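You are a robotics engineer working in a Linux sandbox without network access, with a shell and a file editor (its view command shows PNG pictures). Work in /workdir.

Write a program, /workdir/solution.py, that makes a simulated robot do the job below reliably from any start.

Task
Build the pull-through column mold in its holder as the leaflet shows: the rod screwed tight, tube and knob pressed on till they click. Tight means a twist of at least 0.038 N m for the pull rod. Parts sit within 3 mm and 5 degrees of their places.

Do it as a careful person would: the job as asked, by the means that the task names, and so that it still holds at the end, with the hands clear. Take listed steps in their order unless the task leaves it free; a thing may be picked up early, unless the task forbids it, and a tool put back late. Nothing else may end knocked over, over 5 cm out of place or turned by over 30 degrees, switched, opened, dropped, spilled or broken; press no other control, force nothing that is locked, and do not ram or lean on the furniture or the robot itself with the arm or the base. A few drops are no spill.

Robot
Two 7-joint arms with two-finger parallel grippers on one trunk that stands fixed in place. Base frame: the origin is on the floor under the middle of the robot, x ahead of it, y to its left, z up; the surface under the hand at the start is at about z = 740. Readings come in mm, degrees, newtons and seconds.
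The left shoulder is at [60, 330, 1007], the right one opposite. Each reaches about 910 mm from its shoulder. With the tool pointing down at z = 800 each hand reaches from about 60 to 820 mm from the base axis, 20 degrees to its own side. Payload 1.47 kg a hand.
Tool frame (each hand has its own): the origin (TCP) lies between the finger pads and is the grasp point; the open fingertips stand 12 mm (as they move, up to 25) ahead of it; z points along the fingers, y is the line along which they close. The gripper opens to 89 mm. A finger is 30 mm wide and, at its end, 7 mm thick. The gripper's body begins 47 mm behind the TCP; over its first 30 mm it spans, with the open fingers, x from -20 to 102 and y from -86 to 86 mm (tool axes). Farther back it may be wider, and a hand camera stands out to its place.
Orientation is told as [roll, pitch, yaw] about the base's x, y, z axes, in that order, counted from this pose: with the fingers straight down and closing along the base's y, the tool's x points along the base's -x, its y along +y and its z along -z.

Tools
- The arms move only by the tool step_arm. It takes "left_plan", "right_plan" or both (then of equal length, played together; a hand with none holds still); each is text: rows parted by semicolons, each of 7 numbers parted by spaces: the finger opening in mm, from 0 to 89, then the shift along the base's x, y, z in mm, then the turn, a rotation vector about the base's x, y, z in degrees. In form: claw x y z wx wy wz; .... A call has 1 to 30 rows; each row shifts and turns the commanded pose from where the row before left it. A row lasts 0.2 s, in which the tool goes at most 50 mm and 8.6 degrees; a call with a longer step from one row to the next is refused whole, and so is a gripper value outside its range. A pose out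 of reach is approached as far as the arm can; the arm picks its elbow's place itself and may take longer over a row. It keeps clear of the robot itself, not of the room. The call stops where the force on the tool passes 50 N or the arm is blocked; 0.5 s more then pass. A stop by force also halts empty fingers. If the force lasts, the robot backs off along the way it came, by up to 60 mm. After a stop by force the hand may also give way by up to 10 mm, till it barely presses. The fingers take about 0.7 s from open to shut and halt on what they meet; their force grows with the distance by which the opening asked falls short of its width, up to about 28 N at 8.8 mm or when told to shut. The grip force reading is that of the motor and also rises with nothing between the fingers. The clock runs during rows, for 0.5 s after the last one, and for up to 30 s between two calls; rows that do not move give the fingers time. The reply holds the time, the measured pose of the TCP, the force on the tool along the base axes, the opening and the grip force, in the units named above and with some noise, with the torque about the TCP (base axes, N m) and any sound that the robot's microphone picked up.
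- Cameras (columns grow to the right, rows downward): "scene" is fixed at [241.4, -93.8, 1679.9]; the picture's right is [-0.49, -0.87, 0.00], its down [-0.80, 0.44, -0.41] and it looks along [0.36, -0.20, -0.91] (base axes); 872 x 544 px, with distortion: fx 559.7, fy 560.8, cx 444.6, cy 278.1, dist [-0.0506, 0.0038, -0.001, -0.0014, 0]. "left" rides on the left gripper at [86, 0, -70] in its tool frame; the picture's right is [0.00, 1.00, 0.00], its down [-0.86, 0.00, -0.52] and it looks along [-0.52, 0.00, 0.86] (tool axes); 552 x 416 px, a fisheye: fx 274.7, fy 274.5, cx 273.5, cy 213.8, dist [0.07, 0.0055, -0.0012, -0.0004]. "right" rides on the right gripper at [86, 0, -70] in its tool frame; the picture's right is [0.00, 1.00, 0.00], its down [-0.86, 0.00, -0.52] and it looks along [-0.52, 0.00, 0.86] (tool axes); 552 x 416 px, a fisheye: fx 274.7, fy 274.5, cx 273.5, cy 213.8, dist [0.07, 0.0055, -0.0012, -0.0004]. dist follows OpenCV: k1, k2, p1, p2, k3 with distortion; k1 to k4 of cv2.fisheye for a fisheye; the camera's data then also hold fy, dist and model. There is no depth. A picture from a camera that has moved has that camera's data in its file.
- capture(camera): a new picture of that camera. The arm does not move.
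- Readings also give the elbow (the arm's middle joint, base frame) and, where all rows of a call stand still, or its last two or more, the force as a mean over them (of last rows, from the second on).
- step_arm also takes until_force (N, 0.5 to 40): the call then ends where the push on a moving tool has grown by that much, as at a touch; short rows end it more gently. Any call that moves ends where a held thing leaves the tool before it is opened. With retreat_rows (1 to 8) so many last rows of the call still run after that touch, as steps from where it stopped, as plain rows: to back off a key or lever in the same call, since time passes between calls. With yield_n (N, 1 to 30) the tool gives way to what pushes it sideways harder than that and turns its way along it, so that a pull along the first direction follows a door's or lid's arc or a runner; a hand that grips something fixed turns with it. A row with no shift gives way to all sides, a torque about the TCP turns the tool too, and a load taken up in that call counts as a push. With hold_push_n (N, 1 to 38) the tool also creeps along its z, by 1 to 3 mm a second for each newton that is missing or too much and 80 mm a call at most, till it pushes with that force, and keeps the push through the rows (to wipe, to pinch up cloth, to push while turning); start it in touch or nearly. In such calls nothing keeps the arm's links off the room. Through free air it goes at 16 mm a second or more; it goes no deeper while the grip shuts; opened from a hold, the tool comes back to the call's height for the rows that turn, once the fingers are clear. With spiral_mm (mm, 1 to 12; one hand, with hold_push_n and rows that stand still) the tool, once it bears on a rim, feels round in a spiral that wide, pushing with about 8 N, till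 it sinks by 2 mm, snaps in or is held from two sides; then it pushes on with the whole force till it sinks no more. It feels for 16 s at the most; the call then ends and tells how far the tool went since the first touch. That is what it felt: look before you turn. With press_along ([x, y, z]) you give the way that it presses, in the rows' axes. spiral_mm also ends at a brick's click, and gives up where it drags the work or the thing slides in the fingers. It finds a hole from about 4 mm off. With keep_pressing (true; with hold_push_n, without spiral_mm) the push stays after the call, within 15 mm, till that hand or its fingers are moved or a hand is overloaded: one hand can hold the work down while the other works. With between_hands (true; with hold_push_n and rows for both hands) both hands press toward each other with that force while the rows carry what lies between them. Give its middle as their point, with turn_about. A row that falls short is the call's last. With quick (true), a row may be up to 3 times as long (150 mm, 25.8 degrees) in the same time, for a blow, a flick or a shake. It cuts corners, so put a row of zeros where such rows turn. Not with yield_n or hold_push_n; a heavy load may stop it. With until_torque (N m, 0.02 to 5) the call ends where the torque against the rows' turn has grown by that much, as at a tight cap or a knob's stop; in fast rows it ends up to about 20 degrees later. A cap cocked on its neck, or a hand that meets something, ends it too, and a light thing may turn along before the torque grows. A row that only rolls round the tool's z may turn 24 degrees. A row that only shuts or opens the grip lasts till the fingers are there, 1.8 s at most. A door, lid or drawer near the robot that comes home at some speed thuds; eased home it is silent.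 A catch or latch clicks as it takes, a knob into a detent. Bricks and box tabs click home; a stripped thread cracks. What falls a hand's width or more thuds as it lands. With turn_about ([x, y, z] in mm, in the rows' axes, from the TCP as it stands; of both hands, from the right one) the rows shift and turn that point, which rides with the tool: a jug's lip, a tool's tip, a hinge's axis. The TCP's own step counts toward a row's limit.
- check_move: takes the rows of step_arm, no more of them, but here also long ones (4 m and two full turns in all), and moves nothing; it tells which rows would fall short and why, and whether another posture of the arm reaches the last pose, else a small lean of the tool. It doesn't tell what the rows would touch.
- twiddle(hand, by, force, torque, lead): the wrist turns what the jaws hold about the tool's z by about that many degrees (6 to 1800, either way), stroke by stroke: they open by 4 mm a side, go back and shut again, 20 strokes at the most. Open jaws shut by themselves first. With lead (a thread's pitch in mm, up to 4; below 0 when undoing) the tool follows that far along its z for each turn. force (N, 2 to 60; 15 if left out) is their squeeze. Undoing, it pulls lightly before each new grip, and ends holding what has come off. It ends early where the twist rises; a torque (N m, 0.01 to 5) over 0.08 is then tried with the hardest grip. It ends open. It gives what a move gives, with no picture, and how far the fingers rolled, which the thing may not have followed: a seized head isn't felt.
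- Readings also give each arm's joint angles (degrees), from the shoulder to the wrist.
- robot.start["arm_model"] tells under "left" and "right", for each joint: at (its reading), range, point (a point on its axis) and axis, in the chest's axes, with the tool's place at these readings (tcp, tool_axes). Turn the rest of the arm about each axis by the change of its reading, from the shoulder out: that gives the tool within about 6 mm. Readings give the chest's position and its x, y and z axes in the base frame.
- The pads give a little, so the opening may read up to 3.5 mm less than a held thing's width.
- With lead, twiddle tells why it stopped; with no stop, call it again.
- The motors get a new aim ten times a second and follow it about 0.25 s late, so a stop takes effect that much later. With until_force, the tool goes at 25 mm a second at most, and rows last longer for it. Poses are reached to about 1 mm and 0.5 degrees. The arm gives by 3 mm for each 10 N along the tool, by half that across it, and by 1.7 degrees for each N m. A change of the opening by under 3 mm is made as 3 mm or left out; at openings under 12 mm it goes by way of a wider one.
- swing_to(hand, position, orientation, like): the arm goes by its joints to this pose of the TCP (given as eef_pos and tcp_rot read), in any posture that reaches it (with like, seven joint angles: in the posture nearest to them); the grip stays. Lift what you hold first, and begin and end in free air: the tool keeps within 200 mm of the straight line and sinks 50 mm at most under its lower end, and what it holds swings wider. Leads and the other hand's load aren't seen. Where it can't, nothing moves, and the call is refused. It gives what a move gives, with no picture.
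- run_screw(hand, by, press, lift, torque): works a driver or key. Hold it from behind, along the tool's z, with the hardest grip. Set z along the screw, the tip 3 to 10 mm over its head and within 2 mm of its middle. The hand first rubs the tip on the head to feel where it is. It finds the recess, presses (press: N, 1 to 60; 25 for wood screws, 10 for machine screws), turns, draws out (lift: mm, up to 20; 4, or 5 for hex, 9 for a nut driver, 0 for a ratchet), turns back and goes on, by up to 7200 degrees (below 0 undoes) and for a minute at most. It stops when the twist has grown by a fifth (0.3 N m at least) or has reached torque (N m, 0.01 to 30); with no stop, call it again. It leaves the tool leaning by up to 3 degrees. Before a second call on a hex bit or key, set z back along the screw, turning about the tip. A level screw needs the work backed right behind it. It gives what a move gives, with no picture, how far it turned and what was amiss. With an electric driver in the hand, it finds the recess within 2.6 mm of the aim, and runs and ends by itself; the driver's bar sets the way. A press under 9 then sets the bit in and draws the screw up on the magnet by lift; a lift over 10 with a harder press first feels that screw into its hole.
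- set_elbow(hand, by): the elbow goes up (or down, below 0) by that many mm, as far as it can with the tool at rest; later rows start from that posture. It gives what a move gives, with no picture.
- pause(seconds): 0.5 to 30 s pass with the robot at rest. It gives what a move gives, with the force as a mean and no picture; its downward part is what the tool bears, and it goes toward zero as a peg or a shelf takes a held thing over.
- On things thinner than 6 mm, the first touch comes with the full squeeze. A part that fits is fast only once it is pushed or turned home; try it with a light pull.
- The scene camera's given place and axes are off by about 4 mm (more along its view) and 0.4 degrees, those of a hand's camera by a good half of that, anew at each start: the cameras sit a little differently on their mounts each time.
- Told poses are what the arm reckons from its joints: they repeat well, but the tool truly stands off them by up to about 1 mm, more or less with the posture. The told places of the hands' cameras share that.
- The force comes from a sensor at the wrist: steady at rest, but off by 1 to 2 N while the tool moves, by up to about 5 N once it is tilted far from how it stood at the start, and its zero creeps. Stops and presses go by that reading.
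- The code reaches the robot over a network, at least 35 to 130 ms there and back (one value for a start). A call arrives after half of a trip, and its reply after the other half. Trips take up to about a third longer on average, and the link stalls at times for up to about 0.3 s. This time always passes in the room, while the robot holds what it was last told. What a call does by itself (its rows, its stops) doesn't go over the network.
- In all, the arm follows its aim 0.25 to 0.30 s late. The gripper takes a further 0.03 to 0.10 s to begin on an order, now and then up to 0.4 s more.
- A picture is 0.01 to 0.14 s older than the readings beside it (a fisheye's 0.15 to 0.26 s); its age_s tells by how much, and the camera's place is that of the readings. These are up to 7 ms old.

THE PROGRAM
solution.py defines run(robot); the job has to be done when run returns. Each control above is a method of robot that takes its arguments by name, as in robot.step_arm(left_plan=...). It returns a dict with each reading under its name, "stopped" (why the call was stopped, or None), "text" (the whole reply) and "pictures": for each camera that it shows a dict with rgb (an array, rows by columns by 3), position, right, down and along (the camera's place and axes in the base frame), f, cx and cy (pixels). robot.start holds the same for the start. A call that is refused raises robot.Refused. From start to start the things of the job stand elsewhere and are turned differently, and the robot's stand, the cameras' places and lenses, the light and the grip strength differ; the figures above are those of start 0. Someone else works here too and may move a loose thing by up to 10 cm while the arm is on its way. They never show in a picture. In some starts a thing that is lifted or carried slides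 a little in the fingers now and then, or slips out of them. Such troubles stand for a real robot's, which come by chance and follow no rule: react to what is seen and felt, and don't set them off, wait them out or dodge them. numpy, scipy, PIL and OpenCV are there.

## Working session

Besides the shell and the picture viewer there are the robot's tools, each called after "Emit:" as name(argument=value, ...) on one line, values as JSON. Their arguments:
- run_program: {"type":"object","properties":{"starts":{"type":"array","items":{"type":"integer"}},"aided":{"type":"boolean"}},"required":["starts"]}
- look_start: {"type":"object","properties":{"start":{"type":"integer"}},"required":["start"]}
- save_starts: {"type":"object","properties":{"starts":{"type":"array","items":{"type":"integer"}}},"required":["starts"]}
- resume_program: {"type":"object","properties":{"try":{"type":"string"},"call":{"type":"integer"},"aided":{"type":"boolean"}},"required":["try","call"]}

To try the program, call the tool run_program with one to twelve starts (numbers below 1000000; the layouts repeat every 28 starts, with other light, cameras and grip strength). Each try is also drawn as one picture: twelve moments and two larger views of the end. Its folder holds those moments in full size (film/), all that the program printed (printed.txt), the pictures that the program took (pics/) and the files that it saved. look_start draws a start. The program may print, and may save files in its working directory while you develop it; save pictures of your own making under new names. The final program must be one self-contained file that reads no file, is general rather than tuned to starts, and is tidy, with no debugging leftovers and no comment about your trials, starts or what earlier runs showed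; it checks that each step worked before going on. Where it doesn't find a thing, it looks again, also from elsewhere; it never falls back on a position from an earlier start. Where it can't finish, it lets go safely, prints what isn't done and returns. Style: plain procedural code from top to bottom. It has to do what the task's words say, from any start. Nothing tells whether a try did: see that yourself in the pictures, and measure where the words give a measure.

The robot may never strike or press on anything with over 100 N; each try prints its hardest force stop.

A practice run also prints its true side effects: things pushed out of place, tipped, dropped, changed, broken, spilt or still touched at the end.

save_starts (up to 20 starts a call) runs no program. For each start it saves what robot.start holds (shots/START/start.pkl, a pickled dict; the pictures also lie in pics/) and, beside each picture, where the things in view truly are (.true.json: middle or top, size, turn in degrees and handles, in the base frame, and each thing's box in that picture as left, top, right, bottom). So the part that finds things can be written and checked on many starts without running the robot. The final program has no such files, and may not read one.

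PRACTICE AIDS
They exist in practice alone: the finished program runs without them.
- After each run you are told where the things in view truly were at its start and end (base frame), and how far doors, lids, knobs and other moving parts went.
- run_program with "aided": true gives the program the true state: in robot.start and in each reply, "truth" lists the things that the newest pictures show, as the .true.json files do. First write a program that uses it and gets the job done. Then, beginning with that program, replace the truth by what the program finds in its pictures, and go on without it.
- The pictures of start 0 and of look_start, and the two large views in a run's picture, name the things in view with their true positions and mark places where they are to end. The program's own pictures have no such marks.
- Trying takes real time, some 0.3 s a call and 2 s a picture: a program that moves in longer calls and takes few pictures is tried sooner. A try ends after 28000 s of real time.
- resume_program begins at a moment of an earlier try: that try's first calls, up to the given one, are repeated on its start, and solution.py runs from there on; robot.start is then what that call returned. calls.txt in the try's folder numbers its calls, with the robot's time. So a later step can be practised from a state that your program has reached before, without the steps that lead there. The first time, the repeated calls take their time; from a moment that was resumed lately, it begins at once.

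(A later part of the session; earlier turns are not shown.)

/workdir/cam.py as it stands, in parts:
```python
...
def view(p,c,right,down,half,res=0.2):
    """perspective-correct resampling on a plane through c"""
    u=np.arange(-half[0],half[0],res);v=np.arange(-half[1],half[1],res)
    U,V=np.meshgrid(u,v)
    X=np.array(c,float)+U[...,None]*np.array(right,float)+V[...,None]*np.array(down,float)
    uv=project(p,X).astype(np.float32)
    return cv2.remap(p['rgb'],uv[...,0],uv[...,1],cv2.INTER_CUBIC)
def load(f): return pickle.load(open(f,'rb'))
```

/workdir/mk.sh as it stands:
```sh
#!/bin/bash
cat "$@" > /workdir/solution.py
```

```bash
cd /workdir/runs/005_start0; sed -e 's/ M \[[^]]*\]//' -e "s/right joints allow a turn about the tool's z of//" -e 's/right hand out of reach, approached as far as the arm can/OOR/' -e 's/(1 is at the shoulder)//' printed.txt | cut -c1-260 | awk 'NR<=76'
```

```text
go 2.5 [403.2, -498.7, 1081.2] [-0.1, -0.1, 0.1] F [-0.3, 0.1, 0.1] o 88.8 0.1 J [-67.4, -23.3, 33.0, 116.8, 12.5, 83.0, 141.9] None ["left joints allow a turn about the tool's z of: [10.0, -360.0]"] []
go 5.7 [449.8, -298.8, 999.5] [0.1, 0.1, 90.2] F [0.0, 0.2, 0.1] o 88.8 0.0 J [-40.0, -21.5, 39.2, 127.8, 14.2, 69.9, 82.0] None [": [140.0, -270.0]"] []
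dict_keys(['stopped', 'text', 'right hand would fall short', 'truth', 'pictures'])
right hand would fall short: row 1, 2 (row 1: the arm is stretched; short by 78.0 mm and 0.0 degrees; another posture of the arm reaches the last pose)
go 7.5 [350.1, -330.4, 800.7] [-0.2, -0.2, 89.7] F [0.1, 0.1, 0.0] o 88.8 0.1 J [-34.9, -18.8, 39.6, 164.2, 22.9, 32.4, 73.8] None [": [130.0, -270.0]"] []
go 9.2 [350.0, -330.5, 774.7] [0.0, 0.1, 90.1] F [0.1, 0.0, 0.1] o 88.8 0.0 J [-38.2, -11.5, 42.7, 164.9, 18.6, 24.8, 76.9] None [": [130.0, -260.0]"] []
go 12.8 [350.7, -329.7, 752.1] [0.0, 0.1, 90.1] F [-0.9, 0.2, 1.5] o 88.8 0.2 J [-42.9, -3.9, 45.4, 165.3, 9.0, 17.6, 83.7] stopped in row 14 (right hand): the force on the tool changed by as much as was asked; the commanded pose now lies on the row's line, as
pause 13.9 [350.7, -329.8, 752.1] [0.0, 0.1, 90.1] F [-0.8, 0.2, 1.3] o 88.8 0.1 J [-42.9, -3.9, 45.4, 165.3, 9.0, 17.6, 83.7] None [] []
go 15.7 [349.6, -330.1, 774.7] [0.0, 0.1, 90.1] F [0.2, -0.3, 0.0] o 74.7 0.1 J [-38.3, -11.7, 43.0, 165.0, 19.0, 24.7, 76.7] None [": [130.0, -270.0]"] []
go 18.6 [350.0, -329.8, 756.9] [-0.1, -0.2, 89.9] F [-0.1, 0.2, 0.7] o 74.7 0.1 J [-41.6, -5.9, 44.9, 165.4, 13.3, 19.1, 80.8] stopped in row 11 (right hand): the force on the tool changed by as much as was asked; the commanded pose now lies on the row's line,
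pause 19.7 [350.0, -329.8, 756.9] [-0.1, -0.2, 89.9] F [0.1, -0.1, 0.6] o 74.7 0.3 J [-41.6, -5.9, 44.9, 165.4, 13.3, 19.1, 80.8] None [] []
go 21.5 [349.5, -330.3, 774.7] [-0.1, -0.2, 89.9] F [-0.3, 0.0, -0.2] o 59.9 0.1 J [-38.1, -11.7, 42.7, 165.1, 19.6, 24.7, 76.2] None [": [130.0, -270.0]"] []
go 24.0 [349.4, -330.1, 761.0] [-0.1, -0.1, 89.9] F [-0.2, 0.1, 0.8] o 59.9 0.1 J [-40.6, -7.2, 44.4, 165.4, 15.1, 20.3, 79.4] stopped in row 9 (right hand): the force on the tool changed by as much as was asked; the commanded pose now lies on the row's line, 
pause 25.2 [349.4, -330.1, 761.0] [-0.1, -0.2, 89.9] F [-0.3, 0.3, 0.7] o 59.9 0.2 J [-40.6, -7.2, 44.4, 165.4, 15.2, 20.3, 79.4] None [] []
go 26.9 [350.3, -330.2, 774.7] [0.1, 0.3, 89.9] F [-0.1, 0.0, 0.2] o 50.0 0.0 J [-38.5, -11.5, 43.2, 164.8, 18.2, 24.8, 77.6] None [": [130.0, -270.0]"] []
go 29.2 [350.3, -330.2, 762.8] [0.1, 0.3, 89.9] F [-0.6, 0.6, 1.7] o 50.0 0.0 J [-40.7, -7.6, 44.6, 165.1, 14.3, 21.0, 80.3] stopped in row 8 (right hand): the force on the tool changed by as much as was asked; the commanded pose now lies on the row's line, as
pause 30.4 [350.3, -330.3, 762.8] [0.1, 0.3, 89.9] F [-0.1, 0.1, 0.4] o 50.0 0.0 J [-40.7, -7.6, 44.6, 165.1, 14.3, 21.1, 80.4] None [] []
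go 32.1 [349.9, -329.9, 775.1] [0.1, -0.1, 90.2] F [0.0, -0.1, 0.1] o 40.0 0.1 J [-38.0, -11.5, 42.5, 164.8, 18.9, 25.0, 76.5] None [": [130.0, -260.0]"] []
go 34.3 [350.3, -329.8, 764.1] [0.1, -0.1, 90.2] F [-0.7, 0.8, 2.7] o 40.0 0.0 J [-40.0, -7.9, 43.8, 165.0, 15.4, 21.6, 79.0] stopped in row 8 (right hand): the force on the tool changed by as much as was asked; the commanded pose now lies on the row's line, a
pause 35.5 [350.3, -329.9, 764.2] [0.1, -0.1, 90.2] F [-0.1, 0.0, 0.6] o 40.0 0.0 J [-40.0, -7.9, 43.8, 165.0, 15.4, 21.6, 79.0] None [] []
go 37.2 [350.1, -330.1, 774.3] [0.1, -0.1, 90.2] F [-0.2, -0.1, -0.3] o 24.8 0.1 J [-38.0, -11.3, 42.5, 164.8, 18.7, 24.9, 76.7] None [": [130.0, -270.0]"] []
go 39.3 [349.1, -330.8, 764.8] [0.1, -0.1, 90.2] F [-0.1, 0.2, 0.8] o 24.8 0.0 J [-39.6, -8.5, 43.4, 165.2, 16.1, 21.9, 78.3] stopped in row 7 (right hand): the force on the tool changed by as much as was asked; the commanded pose now lies on the row's line, a
pause 40.4 [349.7, -329.9, 764.9] [0.1, -0.1, 90.2] F [-0.1, 0.1, -0.1] o 24.8 0.0 J [-39.6, -8.4, 43.5, 165.1, 16.0, 21.9, 78.6] None [] []
go 42.2 [350.1, -330.0, 775.2] [-0.3, 0.1, 89.9] F [-0.2, -0.1, -0.1] o 11.8 0.1 J [-37.6, -11.8, 42.4, 165.2, 19.0, 24.4, 77.0] None [": [120.0, -270.0]"] []
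go 44.2 [350.0, -330.8, 764.9] [-0.3, 0.1, 89.9] F [0.0, -0.1, 0.0] o 11.8 0.1 J [-39.5, -8.6, 43.5, 165.4, 16.0, 21.2, 79.0] stopped in row 7 (right hand): the force on the tool changed by as much as was asked; the commanded pose now lies on the row's line, a
pause 45.4 [349.9, -330.8, 764.9] [-0.3, 0.1, 89.9] F [-0.1, -0.1, 0.2] o 11.8 0.0 J [-39.4, -8.6, 43.5, 165.5, 16.1, 21.2, 78.9] None [] []
go 47.2 [349.9, -329.5, 774.9] [0.1, -0.1, 89.8] F [0.0, 0.0, -0.2] o 0.0 22.4 J [-37.7, -11.5, 42.3, 164.8, 18.8, 25.0, 77.0] None [": [130.0, -270.0]"] []
go 49.3 [350.2, -329.5, 764.0] [0.1, -0.1, 89.8] F [-0.3, 0.2, 1.0] o 0.0 22.9 J [-39.6, -8.0, 43.6, 165.0, 15.4, 21.6, 79.4] stopped in row 8 (right hand): the force on the tool changed by as much as was asked; the commanded pose now lies on the row's line, a
pause 50.5 [350.2, -329.5, 764.0] [0.1, -0.1, 89.9] F [-0.2, -0.4, 0.0] o 0.0 22.6 J [-39.6, -8.0, 43.5, 165.0, 15.4, 21.6, 79.4] None [] []
go 52.0 [349.9, -329.7, 949.7] [0.1, -0.1, 89.9] F [-0.1, -0.2, -0.1] o 88.8 0.1 J [-31.7, -40.4, 27.6, 150.7, 19.1, 67.6, 72.7] None [": [150.0, -340.0]"] []
go 55.5 [649.9, -292.8, 979.9] [0.0, 0.1, 0.2] F [-0.1, 0.0, 0.2] o 88.8 0.0 J [26.7, 26.4, -30.2, 83.3, 13.5, 74.1, 175.2] None [": [0.0, -360.0]"] []
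go 57.6 [649.3, -292.3, 829.5] [0.0, 0.1, 0.2] F [-0.1, -0.1, -0.2] o 88.8 0.0 J [26.0, 34.8, -27.0, 96.2, 18.8, 53.7, 171.7] None [": [20.0, -360.0]"] []
go 59.1 [650.7, -292.0, 981.5] [0.1, -0.1, -0.3] F [-0.2, 0.2, 0.3] o 88.8 0.0 J [26.9, 26.4, -30.3, 83.1, 13.6, 74.1, 175.7] None [": [0.0, -360.0]"] []
go 62.5 [649.8, -291.6, 979.0] [0.0, 0.0, 90.2] F [0.1, -0.1, 0.3] o 88.8 0.0 J [16.6, 24.3, -16.5, 84.0, 7.0, 72.8, 89.3] None [": [90.0, -280.0]"] []
go 65.9 [649.4, -291.6, 980.5] [0.0, 0.1, 179.9] F [0.4, 0.2, 0.3] o 88.8 0.1 J [6.5, 23.4, -3.5, 84.0, 1.5, 72.6, 2.9] None [": [180.0, -190.0]"] []
go 68.0 [649.9, -291.8, 830.0] [0.0, 0.1, 179.9] F [-0.2, 0.0, 0.2] o 88.8 0.1 J [6.3, 31.7, -3.0, 96.8, 2.0, 51.5, 2.5] None [": [200.0, -210.0]"] []
go 69.5 [649.3, -292.2, 980.3] [0.0, 0.1, 179.8] F [0.2, -0.2, 0.2] o 88.8 0.1 J [6.2, 23.3, -3.2, 84.1, 1.3, 72.5, 3.0] None [": [180.0, -190.0]"] []
go 72.9 [651.2, -292.6, 979.6] [0.1, -0.4, -89.4] F [-0.2, -0.2, -0.1] o 88.8 0.0 J [-3.8, 24.0, 9.7, 83.4, -4.5, 72.8, -84.2] None [": [270.0, -100.0]"] []
go 78.6 [485.2, -297.9, 996.7] [-0.2, -0.2, 59.0] F [0.2, 0.3, -0.2] o 88.8 0.1 J [-40.9, 108.6, 145.0, 113.6, -88.4, 146.8, -175.3] None ['OOR: row 20 (row 20: joint 7 at its end ; short by 8.0 mm and 7.0 degrees)', ": [350.0, 0.0]"] []
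go 80.2 [463.8, -240.7, 880.4] [-0.3, 0.1, 20.0] F [-0.2, 0.0, 0.2] o 88.8 0.0 J [-61.0, 100.3, 113.6, 128.8, -83.3, 115.1, -133.0] None [": [310.0, -40.0]"] []
go 82.0 [510.8, -222.9, 797.4] [0.2, 0.0, 19.9] F [-0.2, 0.1, 0.1] o 88.8 0.1 J [-59.3, 97.3, 98.9, 122.7, -91.3, 101.3, -137.2] None [": [310.0, -30.0]"] []
go 83.6 [464.2, -239.7, 796.6] [0.2, 0.0, 19.9] F [0.0, -0.1, -0.1] o 88.8 0.0 J [-67.6, 98.3, 98.7, 133.0, -90.1, 101.9, -135.2] None [": [310.0, -40.0]"] []
go 85.2 [398.4, -263.8, 797.5] [-0.2, 0.0, 20.1] F [0.0, -0.1, 0.2] o 88.8 0.2 J [-80.4, 95.9, 98.1, 146.7, -86.7, 99.6, -134.0] None [": [310.0, -40.0]"] []
go 87.2 [464.0, -240.6, 879.3] [-0.3, 0.0, 20.1] F [-0.4, 0.0, 0.0] o 88.8 0.0 J [-65.6, 88.9, 108.6, 129.2, -77.3, 103.8, -134.7] None [": [350.0, -40.0]"] []
go 89.2 [464.0, -240.3, 879.7] [0.1, 0.1, 62.6] F [-0.2, -0.1, 0.1] o 88.8 0.0 J [-58.5, 105.5, 116.3, 128.5, -86.2, 120.1, -175.3] None ['OOR: row 7 (row 7: joint 7 at its end ; short by 0.0 mm and 7.0 degrees)', ": [350.0, 0.0]"] []
go 89.9 [464.0, -240.4, 879.8] [0.1, 0.2, 62.6] F [0.0, -0.1, -0.1] o 88.8 0.1 J [-58.5, 105.5, 116.3, 128.5, -86.1, 120.2, -175.2] None ['OOR: row 1 (row 1: joint 7 at its end ; short by 16.0 mm and 8.0 degrees)', ": [350.0, 0.0]"] []
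go 90.8 [464.0, -240.4, 879.7] [0.1, 0.2, 62.6] F [-0.2, 0.0, 0.0] o 88.8 0.1 J [-58.5, 105.5, 116.3, 128.5, -86.2, 120.2, -175.2] None ['OOR: row 1 (row 1: joint 7 at its end ; short by 14.0 mm and 8.0 degrees)', ": [350.0, 0.0]"] []
go 91.6 [464.0, -240.4, 879.8] [0.1, 0.2, 62.6] F [-0.1, -0.1, 0.0] o 88.8 0.2 J [-58.5, 105.5, 116.3, 128.5, -86.2, 120.2, -175.2] None ['OOR: row 1 (row 1: joint 7 at its end ; short by 18.0 mm and 8.0 degrees)', ": [350.0, 0.0]"] []
go 92.4 [464.0, -240.4, 879.7] [0.1, 0.2, 62.6] F [-0.1, -0.1, 0.0] o 88.8 0.0 J [-58.5, 105.5, 116.3, 128.5, -86.2, 120.2, -175.2] None ['OOR: row 1 (row 1: joint 7 at its end ; short by 0.0 mm and 8.0 degrees)', ": [350.0, 0.0]"] []
go 94.9 [472.2, -426.7, 880.2] [0.0, 0.0, 20.1] F [-0.2, 0.2, 0.0] o 88.8 0.1 J [-86.3, 98.6, 112.7, 126.9, -83.1, 113.3, -159.7] None [": [340.0, -10.0]"] []
go 96.6 [518.7, -412.5, 807.3] [0.1, 0.0, 20.1] F [-0.2, 0.1, -0.1] o 88.8 0.0 J [-81.9, 98.1, 100.9, 121.9, -91.1, 103.5, -161.0] None [": [330.0, -10.0]"] []
go 99.0 [472.5, -430.2, 807.0] [0.0, -0.1, 19.9] F [-0.2, 0.2, -0.1] o 88.8 0.2 J [-91.5, 99.6, 101.0, 130.7, -90.3, 104.5, -161.7] None [": [330.0, -10.0]"] []
go 100.7 [406.0, -452.3, 807.1] [0.0, -0.1, 20.0] F [0.1, 0.0, 0.1] o 88.8 0.0 J [-106.7, 97.9, 100.1, 142.1, -86.9, 102.3, -164.9] None [": [340.0, -10.0]"] []
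go 102.0 [472.0, -428.7, 880.1] [-0.1, 0.0, 20.0] F [-0.1, -0.2, -0.3] o 88.8 0.1 J [-89.6, 90.7, 109.1, 127.2, -78.8, 105.6, -160.9] None [": [360.0, -10.0]"] []
go 103.2 [471.6, -429.2, 878.9] [0.1, 0.1, 36.0] F [-0.1, -0.2, 0.0] o 88.8 0.1 J [-83.9, 104.4, 115.6, 126.7, -86.5, 119.1, -175.5] None ['OOR: row 3 (row 3: joint 7 at its end ; short by 0.0 mm and 7.0 degrees)', ": [350.0, 0.0]"] []
go 104.0 [471.7, -429.2, 879.2] [0.0, 0.2, 35.9] F [-0.1, 0.0, 0.1] o 88.8 0.1 J [-83.8, 104.2, 115.6, 126.7, -86.5, 119.1, -175.4] None ['OOR: row 1 (row 1: joint 7 at its end ; short by 9.0 mm and 7.0 degrees)', ": [350.0, 0.0]"] []
go 104.8 [471.7, -429.2, 879.2] [0.0, 0.2, 35.9] F [-0.1, 0.1, 0.0] o 88.8 0.1 J [-83.8, 104.2, 115.6, 126.7, -86.5, 119.1, -175.3] None ['OOR: row 1 (row 1: joint 7 at its end ; short by 7.0 mm and 7.0 degrees)', ": [350.0, 0.0]"] []
go 105.6 [471.7, -429.2, 879.2] [0.0, 0.2, 35.9] F [0.0, 0.0, -0.1] o 88.8 0.1 J [-83.8, 104.2, 115.6, 126.7, -86.5, 119.1, -175.3] None ['OOR: row 1 (row 1: joint 7 at its end ; short by 10.0 mm and 7.0 degrees)', ": [350.0, 0.0]"] []
go 106.4 [471.7, -429.2, 879.2] [0.0, 0.2, 35.9] F [-0.1, 0.0, -0.1] o 88.8 0.1 J [-83.8, 104.2, 115.6, 126.7, -86.5, 119.1, -175.3] None ['OOR: row 1 (row 1: joint 7 at its end ; short by 0.0 mm and 7.0 degrees)', ": [350.0, 0.0]"] []
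go 109.2 [480.6, -151.1, 901.2] [0.0, 0.0, 0.0] F [0.0, 0.3, -0.2] o 88.8 0.0 J [-47.5, 88.2, 110.2, 118.9, -78.3, 106.7, -106.6] None [": [320.0, -70.0]"] []
go 112.5 [480.6, -151.1, 901.2] [0.0, 0.0, 0.0] F [-0.3, 0.0, -0.2] o 88.8 0.0 J [-47.5, 88.2, 110.2, 118.9, -78.3, 106.7, -106.6] None ['left hand out of reach, approached as far as the arm can: row 10 (row 10: joint 2, 7 at its end ; short by 7.0 mm and 5.0 
go 115.9 [479.1, -149.5, 899.5] [0.0, 0.3, 70.6] F [0.1, 0.0, -0.1] o 88.8 0.1 J [-39.8, 103.9, 119.6, 118.5, -88.8, 122.8, -175.3] None ['OOR: row 10 (row 10: joint 7 at its end ; short by 1.0 mm and 4.0 degrees)', ": [350.0, 0.0]"] []
go 116.7 [479.1, -149.6, 899.6] [0.0, 0.3, 70.6] F [0.2, 0.0, -0.2] o 88.8 0.0 J [-39.8, 103.9, 119.6, 118.5, -88.8, 122.8, -175.3] None ['OOR: row 1 (row 1: joint 7 at its end ; short by 0.0 mm and 8.0 degrees)', ": [350.0, 0.0]"] []
go 121.9 [479.0, -149.8, 899.8] [0.0, -0.3, -90.0] F [-0.2, 0.0, -0.2] o 29.6 0.0 J [-45.7, 92.0, 112.2, 118.9, -80.8, 110.6, -15.6] None [": [190.0, -160.0]"] []
```

View /workdir/runs/005_start0/film.png

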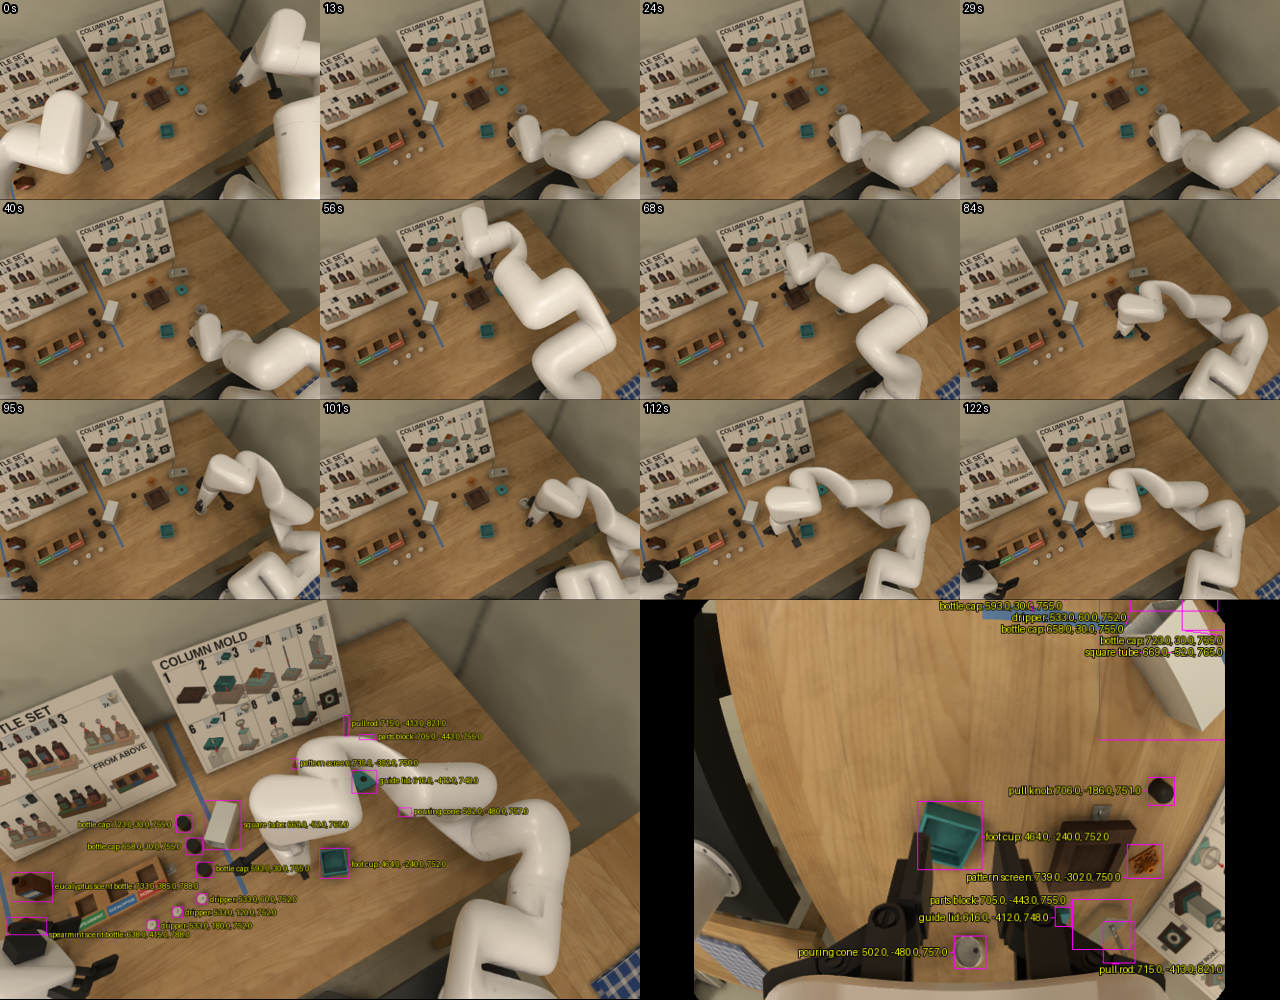

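```bash
cd /workdir/runs/005_start0; python3 -c "
import cv2,numpy as np
n='cup20a cup20b cup20c cone20a cone20b cone20c grip0 grip90 grip270'.split()
ims=[cv2.imread(x+'.png') for x in n]
cv2.imwrite('/workdir/w/a.png',np.vstack([np.hstack(ims[k:k+3]) for k in range(0,9,3)]))
"
```

```text
(no output)
```

View /workdir/w/a.png

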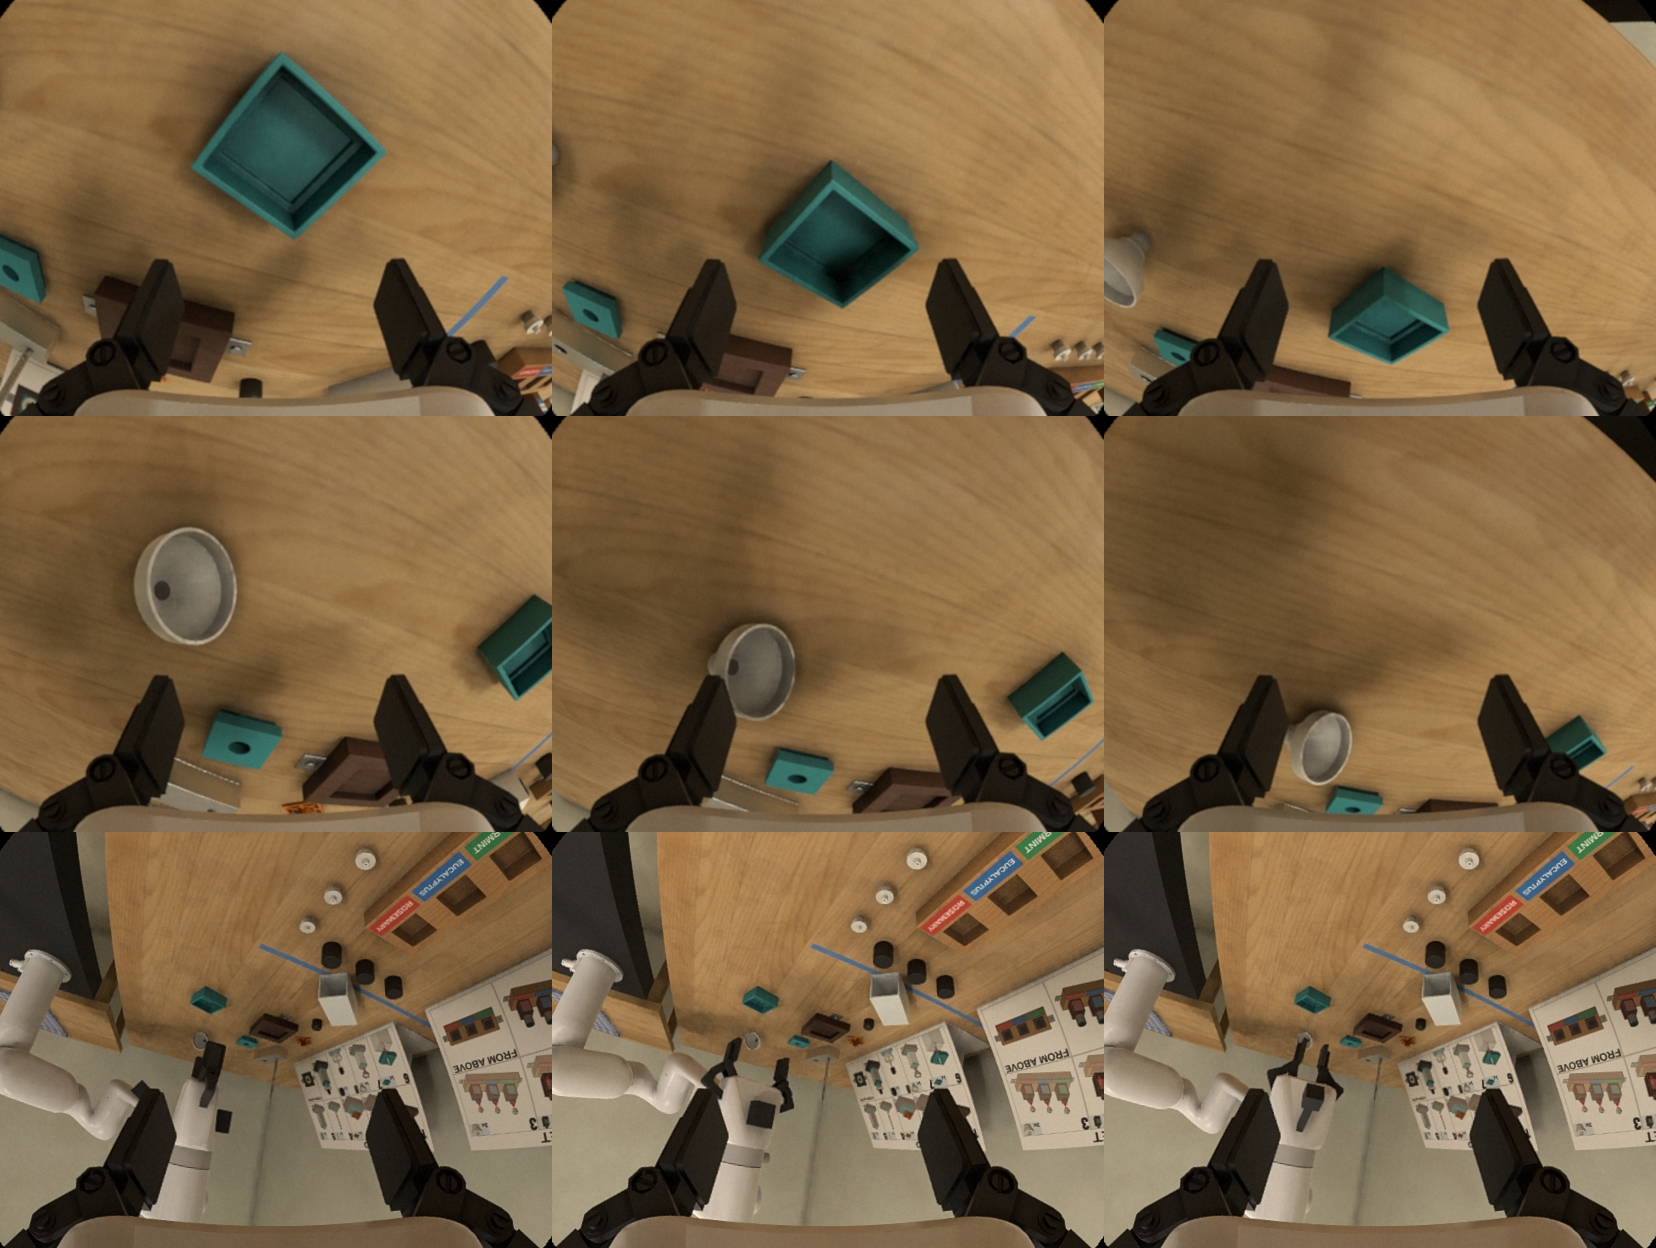

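```bash
cd /workdir
python3 - <<'E'
import sys; sys.path.insert(0,'/workdir')
from cam import *
d='/workdir/runs/005_start0/'
def grid(im,res,step=10):
    im=im.copy();h,w=im.shape[:2]
    for k in range(-200,201,step):
        x=int(round(w/2+k/res)); y=int(round(h/2+k/res))
        cv2.line(im,(x,0),(x,8),(255,255,0),1); cv2.line(im,(0,y),(8,y),(255,255,0),1)
    return im
def br(im): return np.clip((im/255.)**0.6*255,0,255).astype(np.uint8)
out=[]
for f in ['cal1','cal4']:
    p=load(d+f+'.pkl')
    out.append(grid(br(view(p,[650,-292,762],[0,-1,0],[-1,0,0],(80,70),0.2)),0.2))
cv2.imwrite('/workdir/w/a.png',np.hstack(out)[:,:,::-1])
E
```

```text
(no output)
```

View /workdir/w/a.png

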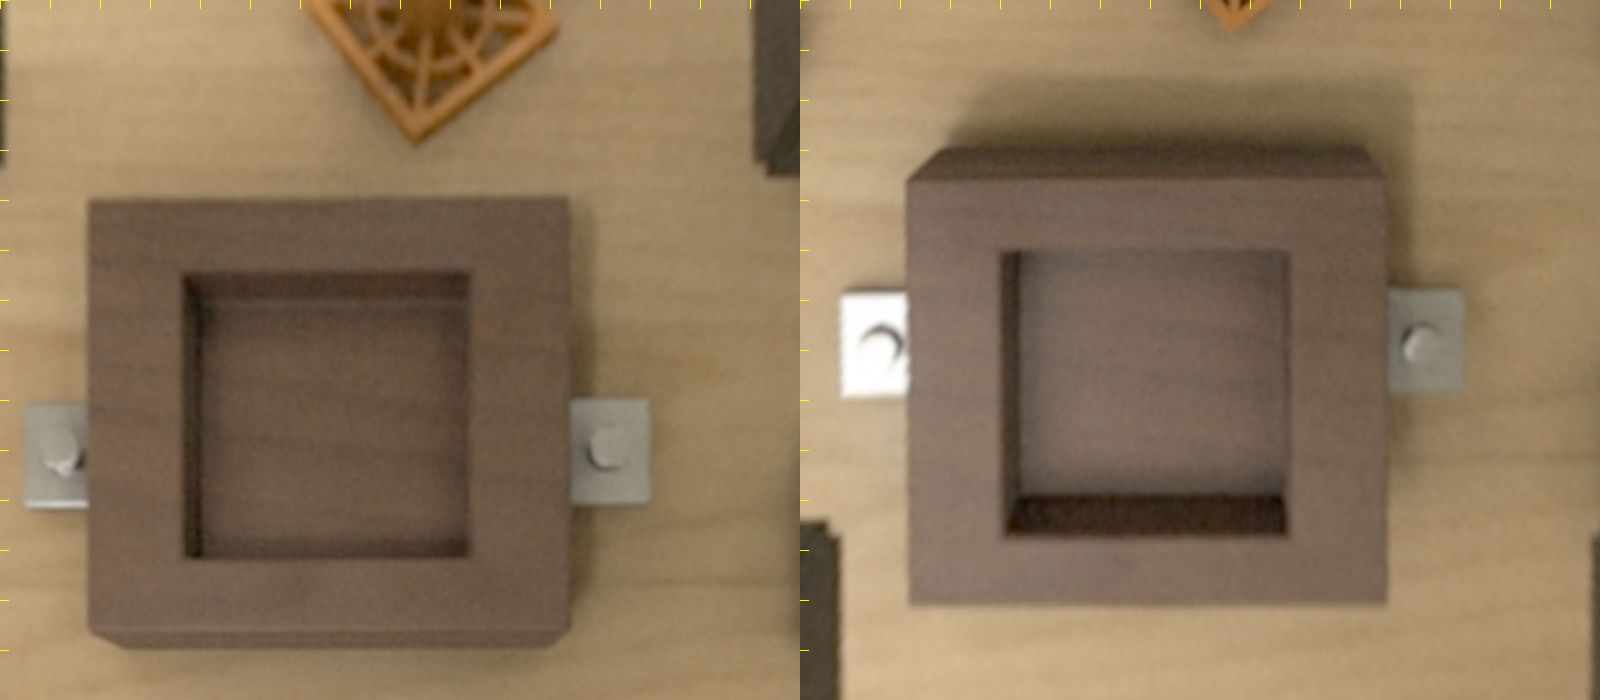

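```bash
cd /workdir; cat > fit0.py <<'E'
import numpy as np, cv2, pickle
from scipy.spatial.transform import Rotation as Rot
from scipy.optimize import least_squares
def frame(t=(0,0,0),rv=(0,0,0)):
    T=np.eye(4);T[:3,:3]=Rot.from_rotvec(rv,degrees=True).as_matrix();T[:3,3]=t;return T
def apply(T,P): return P@T[:3,:3].T+T[:3,3]
def unit(v): return v/np.maximum(np.linalg.norm(v,axis=-1,keepdims=True),1e-9)
def loft(rings,div=None):
    n=48
    a=np.arange(n)*2*np.pi/n;u=np.c_[np.cos(a),np.sin(a)];sq=u/np.abs(u).max(1)[:,None]
    V=np.array([np.c_[u*r[1] if len(r)==2 else sq*r[1:],np.full(n,r[0])] for r in rings],float)
    W=np.roll(V,-1,1)
    N=unit(np.cross(W[1:]-V[:-1],V[1:]-W[:-1]))
    P,D,A,B=[],[],[],[]
    for i in range(1,len(V)-1):
        P.append((V[i]+W[i])/2);D.append(unit(W[i]-V[i]));A.append(N[i-1]);B.append(N[i])
    for i in range(len(V)-1):
        k=div[i] if div else int(abs(rings[i+1][0]-rings[i][0])//3)
        for f in (np.arange(k)+.5)/max(k,1):
            P.append(V[i]+f*(V[i+1]-V[i]));D.append(unit(V[i+1]-V[i]));A.append(N[i]);B.append(np.roll(N[i],1,0))
    P,D,A,B=[np.concatenate(x) for x in (P,D,A,B)]
    tri=np.concatenate([np.stack([V[:-1],W[:-1],W[1:]],2).reshape(-1,3,3),np.stack([V[:-1],W[1:],V[1:]],2).reshape(-1,3,3)])
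    return dict(P=P,D=D,A=A,B=B,tri=tri,div=[int(abs(rings[i+1][0]-rings[i][0])//3) for i in range(len(V)-1)])
def mkview(p):
    T=np.eye(4);T[:3,:3]=Rot.from_matrix(np.array([p['right'],p['down'],p['along']]).T).as_matrix();T[:3,3]=p['position']
    v=dict(p);v['T']=T;v['img']=cv2.GaussianBlur(p['rgb'].astype(np.float32),(0,0),.7);return v
def load(f): return mkview(pickle.load(open(f,'rb')))
def cal(v,c):
    w=dict(v);w['T']=v['T']@frame(c[:3],c[3:6]);return w
def project(v,X):
    Y=(X-v['T'][:3,3])@v['T'][:3,:3];k=v['dist']
    r=np.hypot(Y[...,0],Y[...,1]);th=np.arctan2(r,Y[...,2]);t2=th*th
    s=th*(1+t2*(k[0]+t2*(k[1]+t2*(k[2]+t2*k[3]))))/np.maximum(r,1e-9)
    return np.stack([v['cx']+v['f']*s*Y[...,0],v['cy']+v['fy']*s*Y[...,1]],-1)
def hidden(eye,P,tri):
    d=P-eye;e1=tri[:,1]-tri[:,0];e2=tri[:,2]-tri[:,0];s=eye-tri[:,0]
    n=np.cross(e1,e2);det=-d@n.T;det[np.abs(det)<1e-9]=1e-9
    a=d@np.cross(e2,s).T/det;b=d@np.cross(s,e1).T/det;t=(s*n).sum(1)/det
    return ((a>=0)&(b>=0)&(a+b<=1)&(t>0)&(t<1-.6/np.linalg.norm(d,axis=1)[:,None])).any(1)
def visible(v,sh,T,others=()):
    eye=apply(np.linalg.inv(T),v['T'][:3,3]);d=unit(eye-sh['P'])
    a=(d*sh['A']).sum(1);b=(d*sh['B']).sum(1)
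    crease=(sh['A']*sh['B']).sum(1)<.85
    i=np.flatnonzero(((a>0)!=(b>0))|(crease&(np.minimum(a,b)>0.12)))
    tri=np.concatenate([sh['tri']]+[apply(np.linalg.inv(T)@To,o['tri']) for o,To in others])
    return i[~hidden(eye,sh['P'][i],tri)]
def sample(img,uv):
    uv=uv.astype(np.float32);sh=uv.shape[:-1];uv=uv.reshape(sh[0],-1,2)
    return cv2.remap(img,uv[...,0],uv[...,1],cv2.INTER_CUBIC,borderMode=cv2.BORDER_REPLICATE).reshape(*sh,-1)
def match(v,sh,T,reach,others=()):
    i=visible(v,sh,T,others)
    uv=project(v,apply(T,sh['P'][i]));t=unit(project(v,apply(T,sh['P'][i]+.1*sh['D'][i]))-uv);n=t[:,::-1]*[-1,1]
    ok=(uv[:,0]>5)&(uv[:,0]<546)&(uv[:,1]>5)&(uv[:,1]<385)
    i,uv,t,n=i[ok],uv[ok],t[ok],n[ok]
    if not len(i): return i,uv,n,np.zeros(0)
    s=np.arange(-reach-1.5,reach+1.51,.5)
    prof=sample(v['img'],uv[:,None,None]+s[None,:,None,None]*n[:,None,None]+np.array([-1.5,0,1.5])[None,None,:,None]*t[:,None,None]).mean(2)
    g=np.linalg.norm(prof[:,2:]-prof[:,:-2],axis=2);s=s[1:-1]
    peak=(g[:,1:-1]>=g[:,2:])&(g[:,1:-1]>g[:,:-2])
    sc=np.where(peak,np.sqrt(g[:,1:-1])*np.exp(-.5*(s[1:-1]/(.7*reach))**2),0)
    k=sc.argmax(1)+1;r=np.arange(len(k))
    a,b,c=g[r,k-1],g[r,k],g[r,k+1]
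    off=s[k]+.25*(a-c)/np.minimum(a-2*b+c,-1e-6)
    w=np.clip((b-1.5)/8,0,1)*(sc.max(1)>0)
    return i,uv+np.clip(off,-reach-1,reach+1)[:,None]*n,n,w
def align(scene,x0,sigma,reaches=(8,5,3,2,1.5,1.5)):
    x=np.array(x0,float);x0=x.copy()
    for reach in reaches:
        M=[match(*it[:3],reach,*it[3:]) for it in scene(x)]
        def res(x):
            return np.concatenate([((project(it[0],apply(it[2],it[1]['P'][i]))-q)*n).sum(1) for it,(i,q,n,w) in zip(scene(x),M)])
        w=np.concatenate([m[3] for m in M])
        for _ in range(3):
            e=res(x);J=np.array([(res(x+d)-e)/1e-3 for d in np.eye(len(x))*1e-3]).T
            ww=w/(1+(e/(.25*reach))**2)
            H=J.T@(J*ww[:,None])+np.diag(1/np.square(sigma))
            x=x-np.linalg.solve(H,J.T@(ww*e)+(x-x0)/np.square(sigma))
    e=res(x)
    return x,np.mean(w*(np.abs(e)<.8)),np.sqrt(np.diag(np.linalg.inv(H)))*np.median(np.abs(e[w>.3]))*1.5
def draw(it,z=4,half=None):
    v,sh,T=it[:3]
    i=visible(v,sh,T,*it[3:]);uv=project(v,apply(T,sh['P'][i]))
    c=(uv.min(0)+uv.max(0))/2;half=half or 65;z=260/half
    M=np.array([[z,0,260-z*c[0]],[0,z,260-z*c[1]]])
    im=cv2.warpAffine(np.clip((v['rgb']/255.)**.6*255,0,255).astype(np.uint8),M,(520,520),flags=cv2.INTER_CUBIC)[:,:,::-1].copy()
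    for u in uv: cv2.circle(im,tuple(np.round((z*(u-c)+260)*16).astype(int)),16,(0,0,255),-1,cv2.LINE_AA,4)
    return im
def sheet(ims,f='/workdir/w/a.png',n=3):
    ims=list(ims)
    while len(ims)%n: ims.append(ims[0]*0)
    cv2.imwrite(f,np.vstack([np.hstack(ims[k:k+n]) for k in range(0,len(ims),n)]))
E
cat > g1.py <<'E'
from fit0 import *
np.set_printoptions(precision=2,suppress=True,linewidth=150)
d='runs/005_start0/'
V=[load(d+f'cal{k}.pkl') for k in range(6)]
def holder(hx,hy,h,p,f,div=None): return loft([(0,0,0),(0,hx,hy),(h,hx,hy),(h,p,p),(f,p,p),(f,0,0)],div=[0,5,0,2,0])
def scene(x):
    sh=holder(*x[9:14]);T=frame([x[6],x[7],740],[0,0,x[8]])
    return [(cal(v,x[:6]),sh,T) for v in V]
x0=[0]*6+[639,-282,0,44,49,19,29.5,10]
x,s,sd=align(scene,x0,[3]*3+[.3]*3+[10,10,10,3,3,3,3,3],(10,8,6,4,3,2,1.5,1.5))
print(x,s,sd,sep='\n')
sheet([draw(it,half=100) for it in scene(x)])
E
time python3 g1.py
```

```text
[  -1.74   -0.52    1.62   -0.28   -0.03   -0.04  639.32 -279.18    0.3    44.     48.99   18.92   29.59   18.81]
0.76755226
[0.24 0.2  0.42 0.03 0.08 0.12 0.05 0.05 0.15 0.08 0.08 0.37 0.05 0.37]
real	0m1.226s
user	0m1.078s
sys	0m0.199s
```

View /workdir/w/a.png

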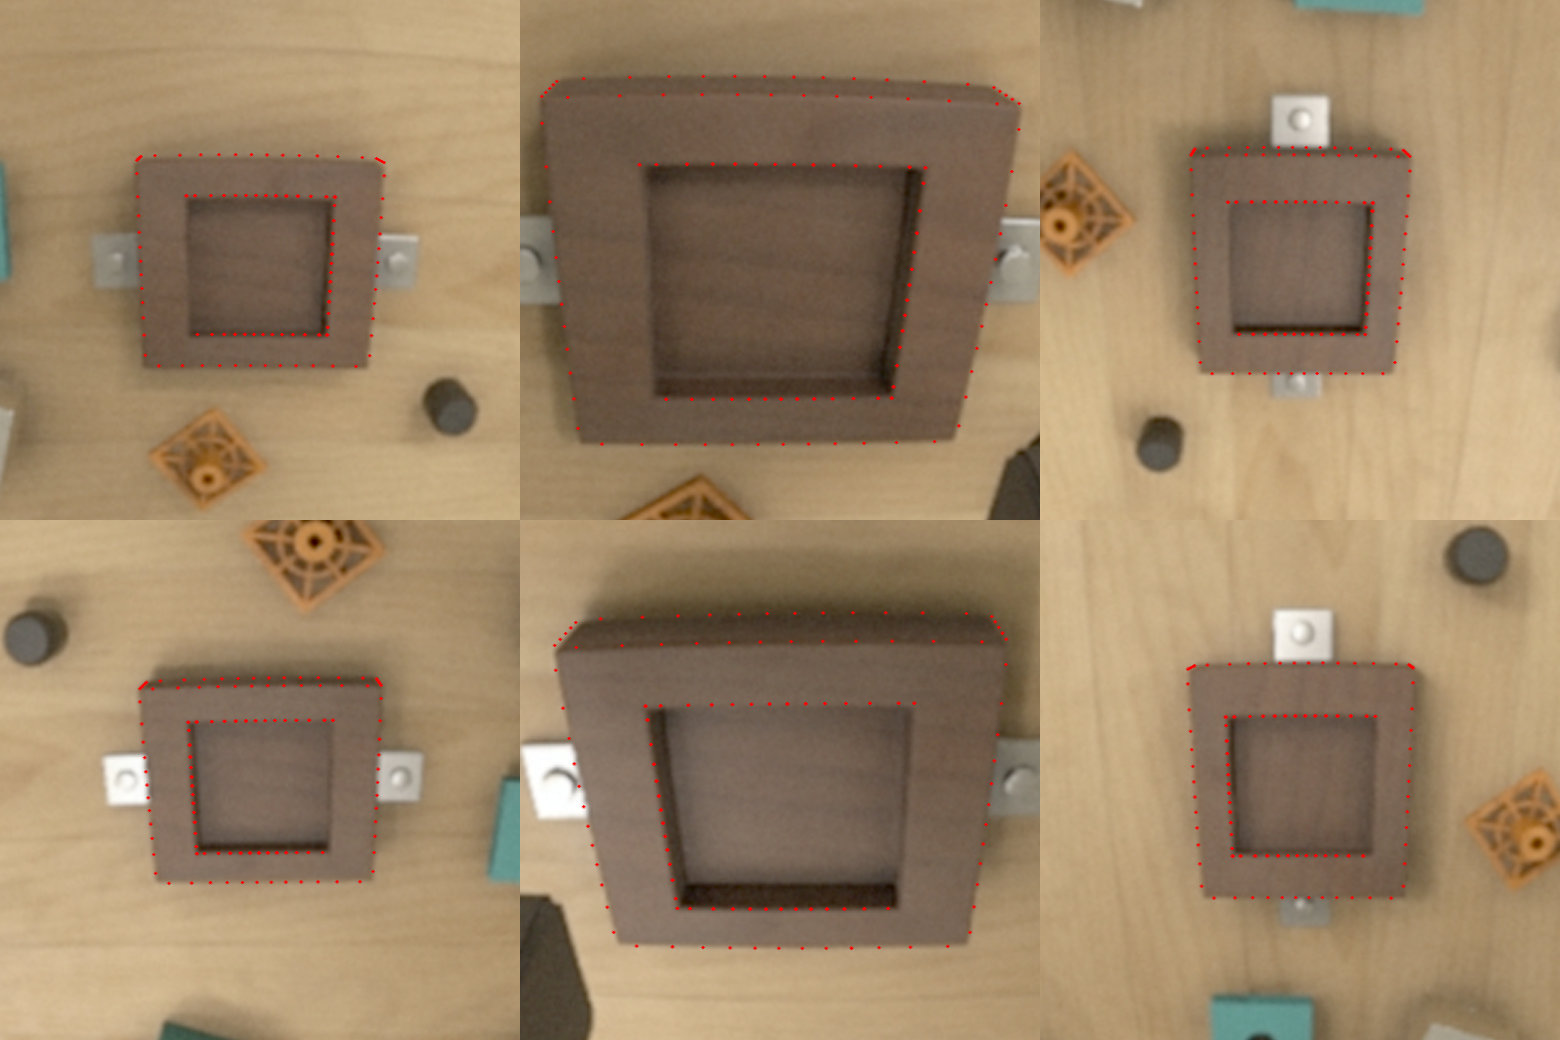

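```bash
cd /workdir; cat > lib1.py <<'E'
import numpy as np, cv2, pickle, time
from scipy.spatial.transform import Rotation as Rot
DOWN=np.diag([-1.,1,-1])
S={}
def rv(v): return Rot.from_rotvec(v,degrees=True).as_matrix()
def ori(yaw,tilt=0,toward=None):
    a=np.radians(yaw+180 if toward is None else toward)
    return rv(tilt*np.array([np.sin(a),-np.cos(a),0]))@rv([0,0,yaw])@DOWN
def split(R,h='right'):
    z=R[:,2];ax=np.cross([0,0,-1],z);n=np.linalg.norm(ax)
    t=ax/max(n,1e-9)*np.degrees(np.arctan2(n,-z[2]))
    M=rv(t).T@R@DOWN
    yaw=np.degrees(np.arctan2(M[1,0],M[0,0]))
    lo=-20 if h=='right' else -340
    return np.r_[t[:2],(yaw-lo)%360+lo]
def join(a): return rv([a[0],a[1],0])@rv([0,0,a[2]])@DOWN
def pose(h='right'):
    r=S['r']; return np.array(r[h+'_eef_pos']), Rot.from_euler('xyz',r[h+'_tcp_rot'],degrees=True).as_matrix()@DOWN
def note(r,tag='',h='right'):
    S['r']=r
    if r.get('truth'): S['truth']=r['truth']
    extra=[l[:200] for l in r['text'].split('\n') if not l.startswith(('left_','right_','chest','time_s','right joints','left joints','stopped'))]
    print(tag,r['time_s'],r[h+'_eef_pos'],r[h+'_tcp_rot'],'F',r[h+'_contact_force'],'o',r[h+'_opening'],r[h+'_grip_force'],'J',[int(x) for x in r[h+'_joint angles']],(r['stopped'] or '')[:70],*extra)
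    return r
def rows(p,R,g,h='right',v=45,w=7,tail=0):
    p0,R0=pose(h)
    d=np.array(p,float)-p0;a0=split(R0,h);a1=split(R,h)
    n=int(max(1,np.ceil(np.linalg.norm(d)/v),np.ceil(np.linalg.norm(a1-a0)/w)))
    Rs=[join(a0+(a1-a0)*k/n) for k in range(n+1)]
    return [' '.join(f'{x:.3f}' for x in [g,*(d/n),*Rot.from_matrix(B@A.T).as_rotvec(degrees=True)]) for A,B in zip(Rs,Rs[1:])]+[f'{g} 0 0 0 0 0 0']*tail
def go(p,R=None,g=None,h='right',v=45,w=7,tail=0,**kw):
    if R is None: R=pose(h)[1]
    if g is None: g=S.get('g'+h,89)
    S['g'+h]=g
    rs=rows(p,R,g,h,v,w,tail)
    while rs:
        r=note(S['robot'].step_arm(**{h+'_plan':';'.join(rs[:30])},**kw),'go',h)
        rs=rs[30:]
        if r['stopped']: break
    return r
def grip(g,h='right'):
    S['g'+h]=g
    return note(S['robot'].step_arm(**{h+'_plan':f'{g} 0 0 0 0 0 0'}),'grip',h)
def shot(name,cam='right'):
    r=S['robot'].capture(camera=cam)
    if r.get('truth'): S['truth']=r['truth']
    p=dict(r['pictures'][cam]); p['tcp']=pose(); p['truth']=r.get('truth');p['opening']=S['r']['right_opening']
    pickle.dump(p,open(name+'.pkl','wb'))
    cv2.imwrite(name+'.png',p['rgb'][:,:,::-1])
    return p
def init(robot):
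    S['robot']=robot; S['r']=robot.start;S['truth']=robot.start.get('truth')
def true(name):
    T=S['truth'];T=T['things'] if isinstance(T,dict) else T
    for t in T:
        if t['name']==name: return t
E
cat > e3.py <<'E'
def run(robot):
    init(robot)
    T={n:true(n) for n in ['foot cup','pattern screen','guide lid','pouring cone','pull knob','square tube','pull rod','parts block']}
    go([380,120,1020],ori(-90,75),h='left')
    note(robot.swing_to(hand='right',position=[480,-330,1050],orientation=[0,0,180],like=[0,0,0,100,0,90,0]),'swing')
    print(S['r']['text'])
    for k in range(3): note(robot.step_arm(right_plan='89 0 0 0 0 0 0'),'zero')
    for k in range(4): note(robot.step_arm(right_plan='89 0.3 0 0 0 0 0'),'small')
    for k in range(3): note(robot.step_arm(right_plan='89 0 0 0 0.2 0 0'),'smallrot')
    for k in range(4):
        go([500,-300,1000],ori(180))
    for y in [90,180,270]:
        go([400,-170,1000],ori(y),tail=2); shot(f'grip{y}','left')
    for n,yaws,tilt in [('pouring cone',[90,180,270],0),('guide lid',[90,150],0),('pattern screen',[90,128],0),('pull knob',[135,200],0),('square tube',[152,242],0),('foot cup',[160,205],0)]:
        c=np.array(T[n]['centre'],float)
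        for yaw in yaws:
            R=ori(yaw)
            go([c[0],c[1],950],R)
            for k,dx in enumerate([-55,10]):
                p=c+R@np.array([dx,0,0]);p[2]=c[2]+T[n]['size'][2]/2*(n!='square tube')+25*(n=='square tube')+30
                p[2]=max(p[2],800)
                if n in('guide lid','pattern screen'):p[2]=max(p[2],790)
                go(p,R,tail=2); shot(f"{n.split()[1]}{yaw}_{k}")
                if n in('guide lid','pattern screen'): break
            go([p[0],p[1],950],R)
    for n,yaw,g,z in [('foot cup',160,58,765),('guide lid',88,50,766),('pull knob',180,24,768),('pattern screen',128,10,774),('pull rod',90,8,900)]:
        c=np.array(T[n]['centre'],float);R=ori(yaw);s=n.split()[1]
        go([c[0],c[1],980],R,g=g+14)
        go([c[0],c[1],z+30],R,tail=1);shot(s+'_pre')
        go([c[0],c[1],z],R,v=10);grip(max(0,g-10))
        go([c[0],c[1],1000 if s!='rod' else 1060],R,v=30)
        shot(s+'_hand')
        pl,Rl=pose('left')
        cam=pl+Rl@np.array([86,0,-70])
        q=np.array([380,-30,1075.]) if s!='rod' else np.array([380,-30,1130.])
        go(q,ori(90),tail=2);shot(s+'_left0','left')
        go(q,ori(90,50,90),tail=2);shot(s+'_left1','left')
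        go([c[0],c[1],1060],R)
        if s=='rod': break
        go([c[0],c[1],z+10],R)
        go([c[0],c[1],z],R,v=5);grip(g+14)
        go([c[0],c[1],980],R)
E
./mk.sh lib1.py e3.py
```

```text
(no output)
```

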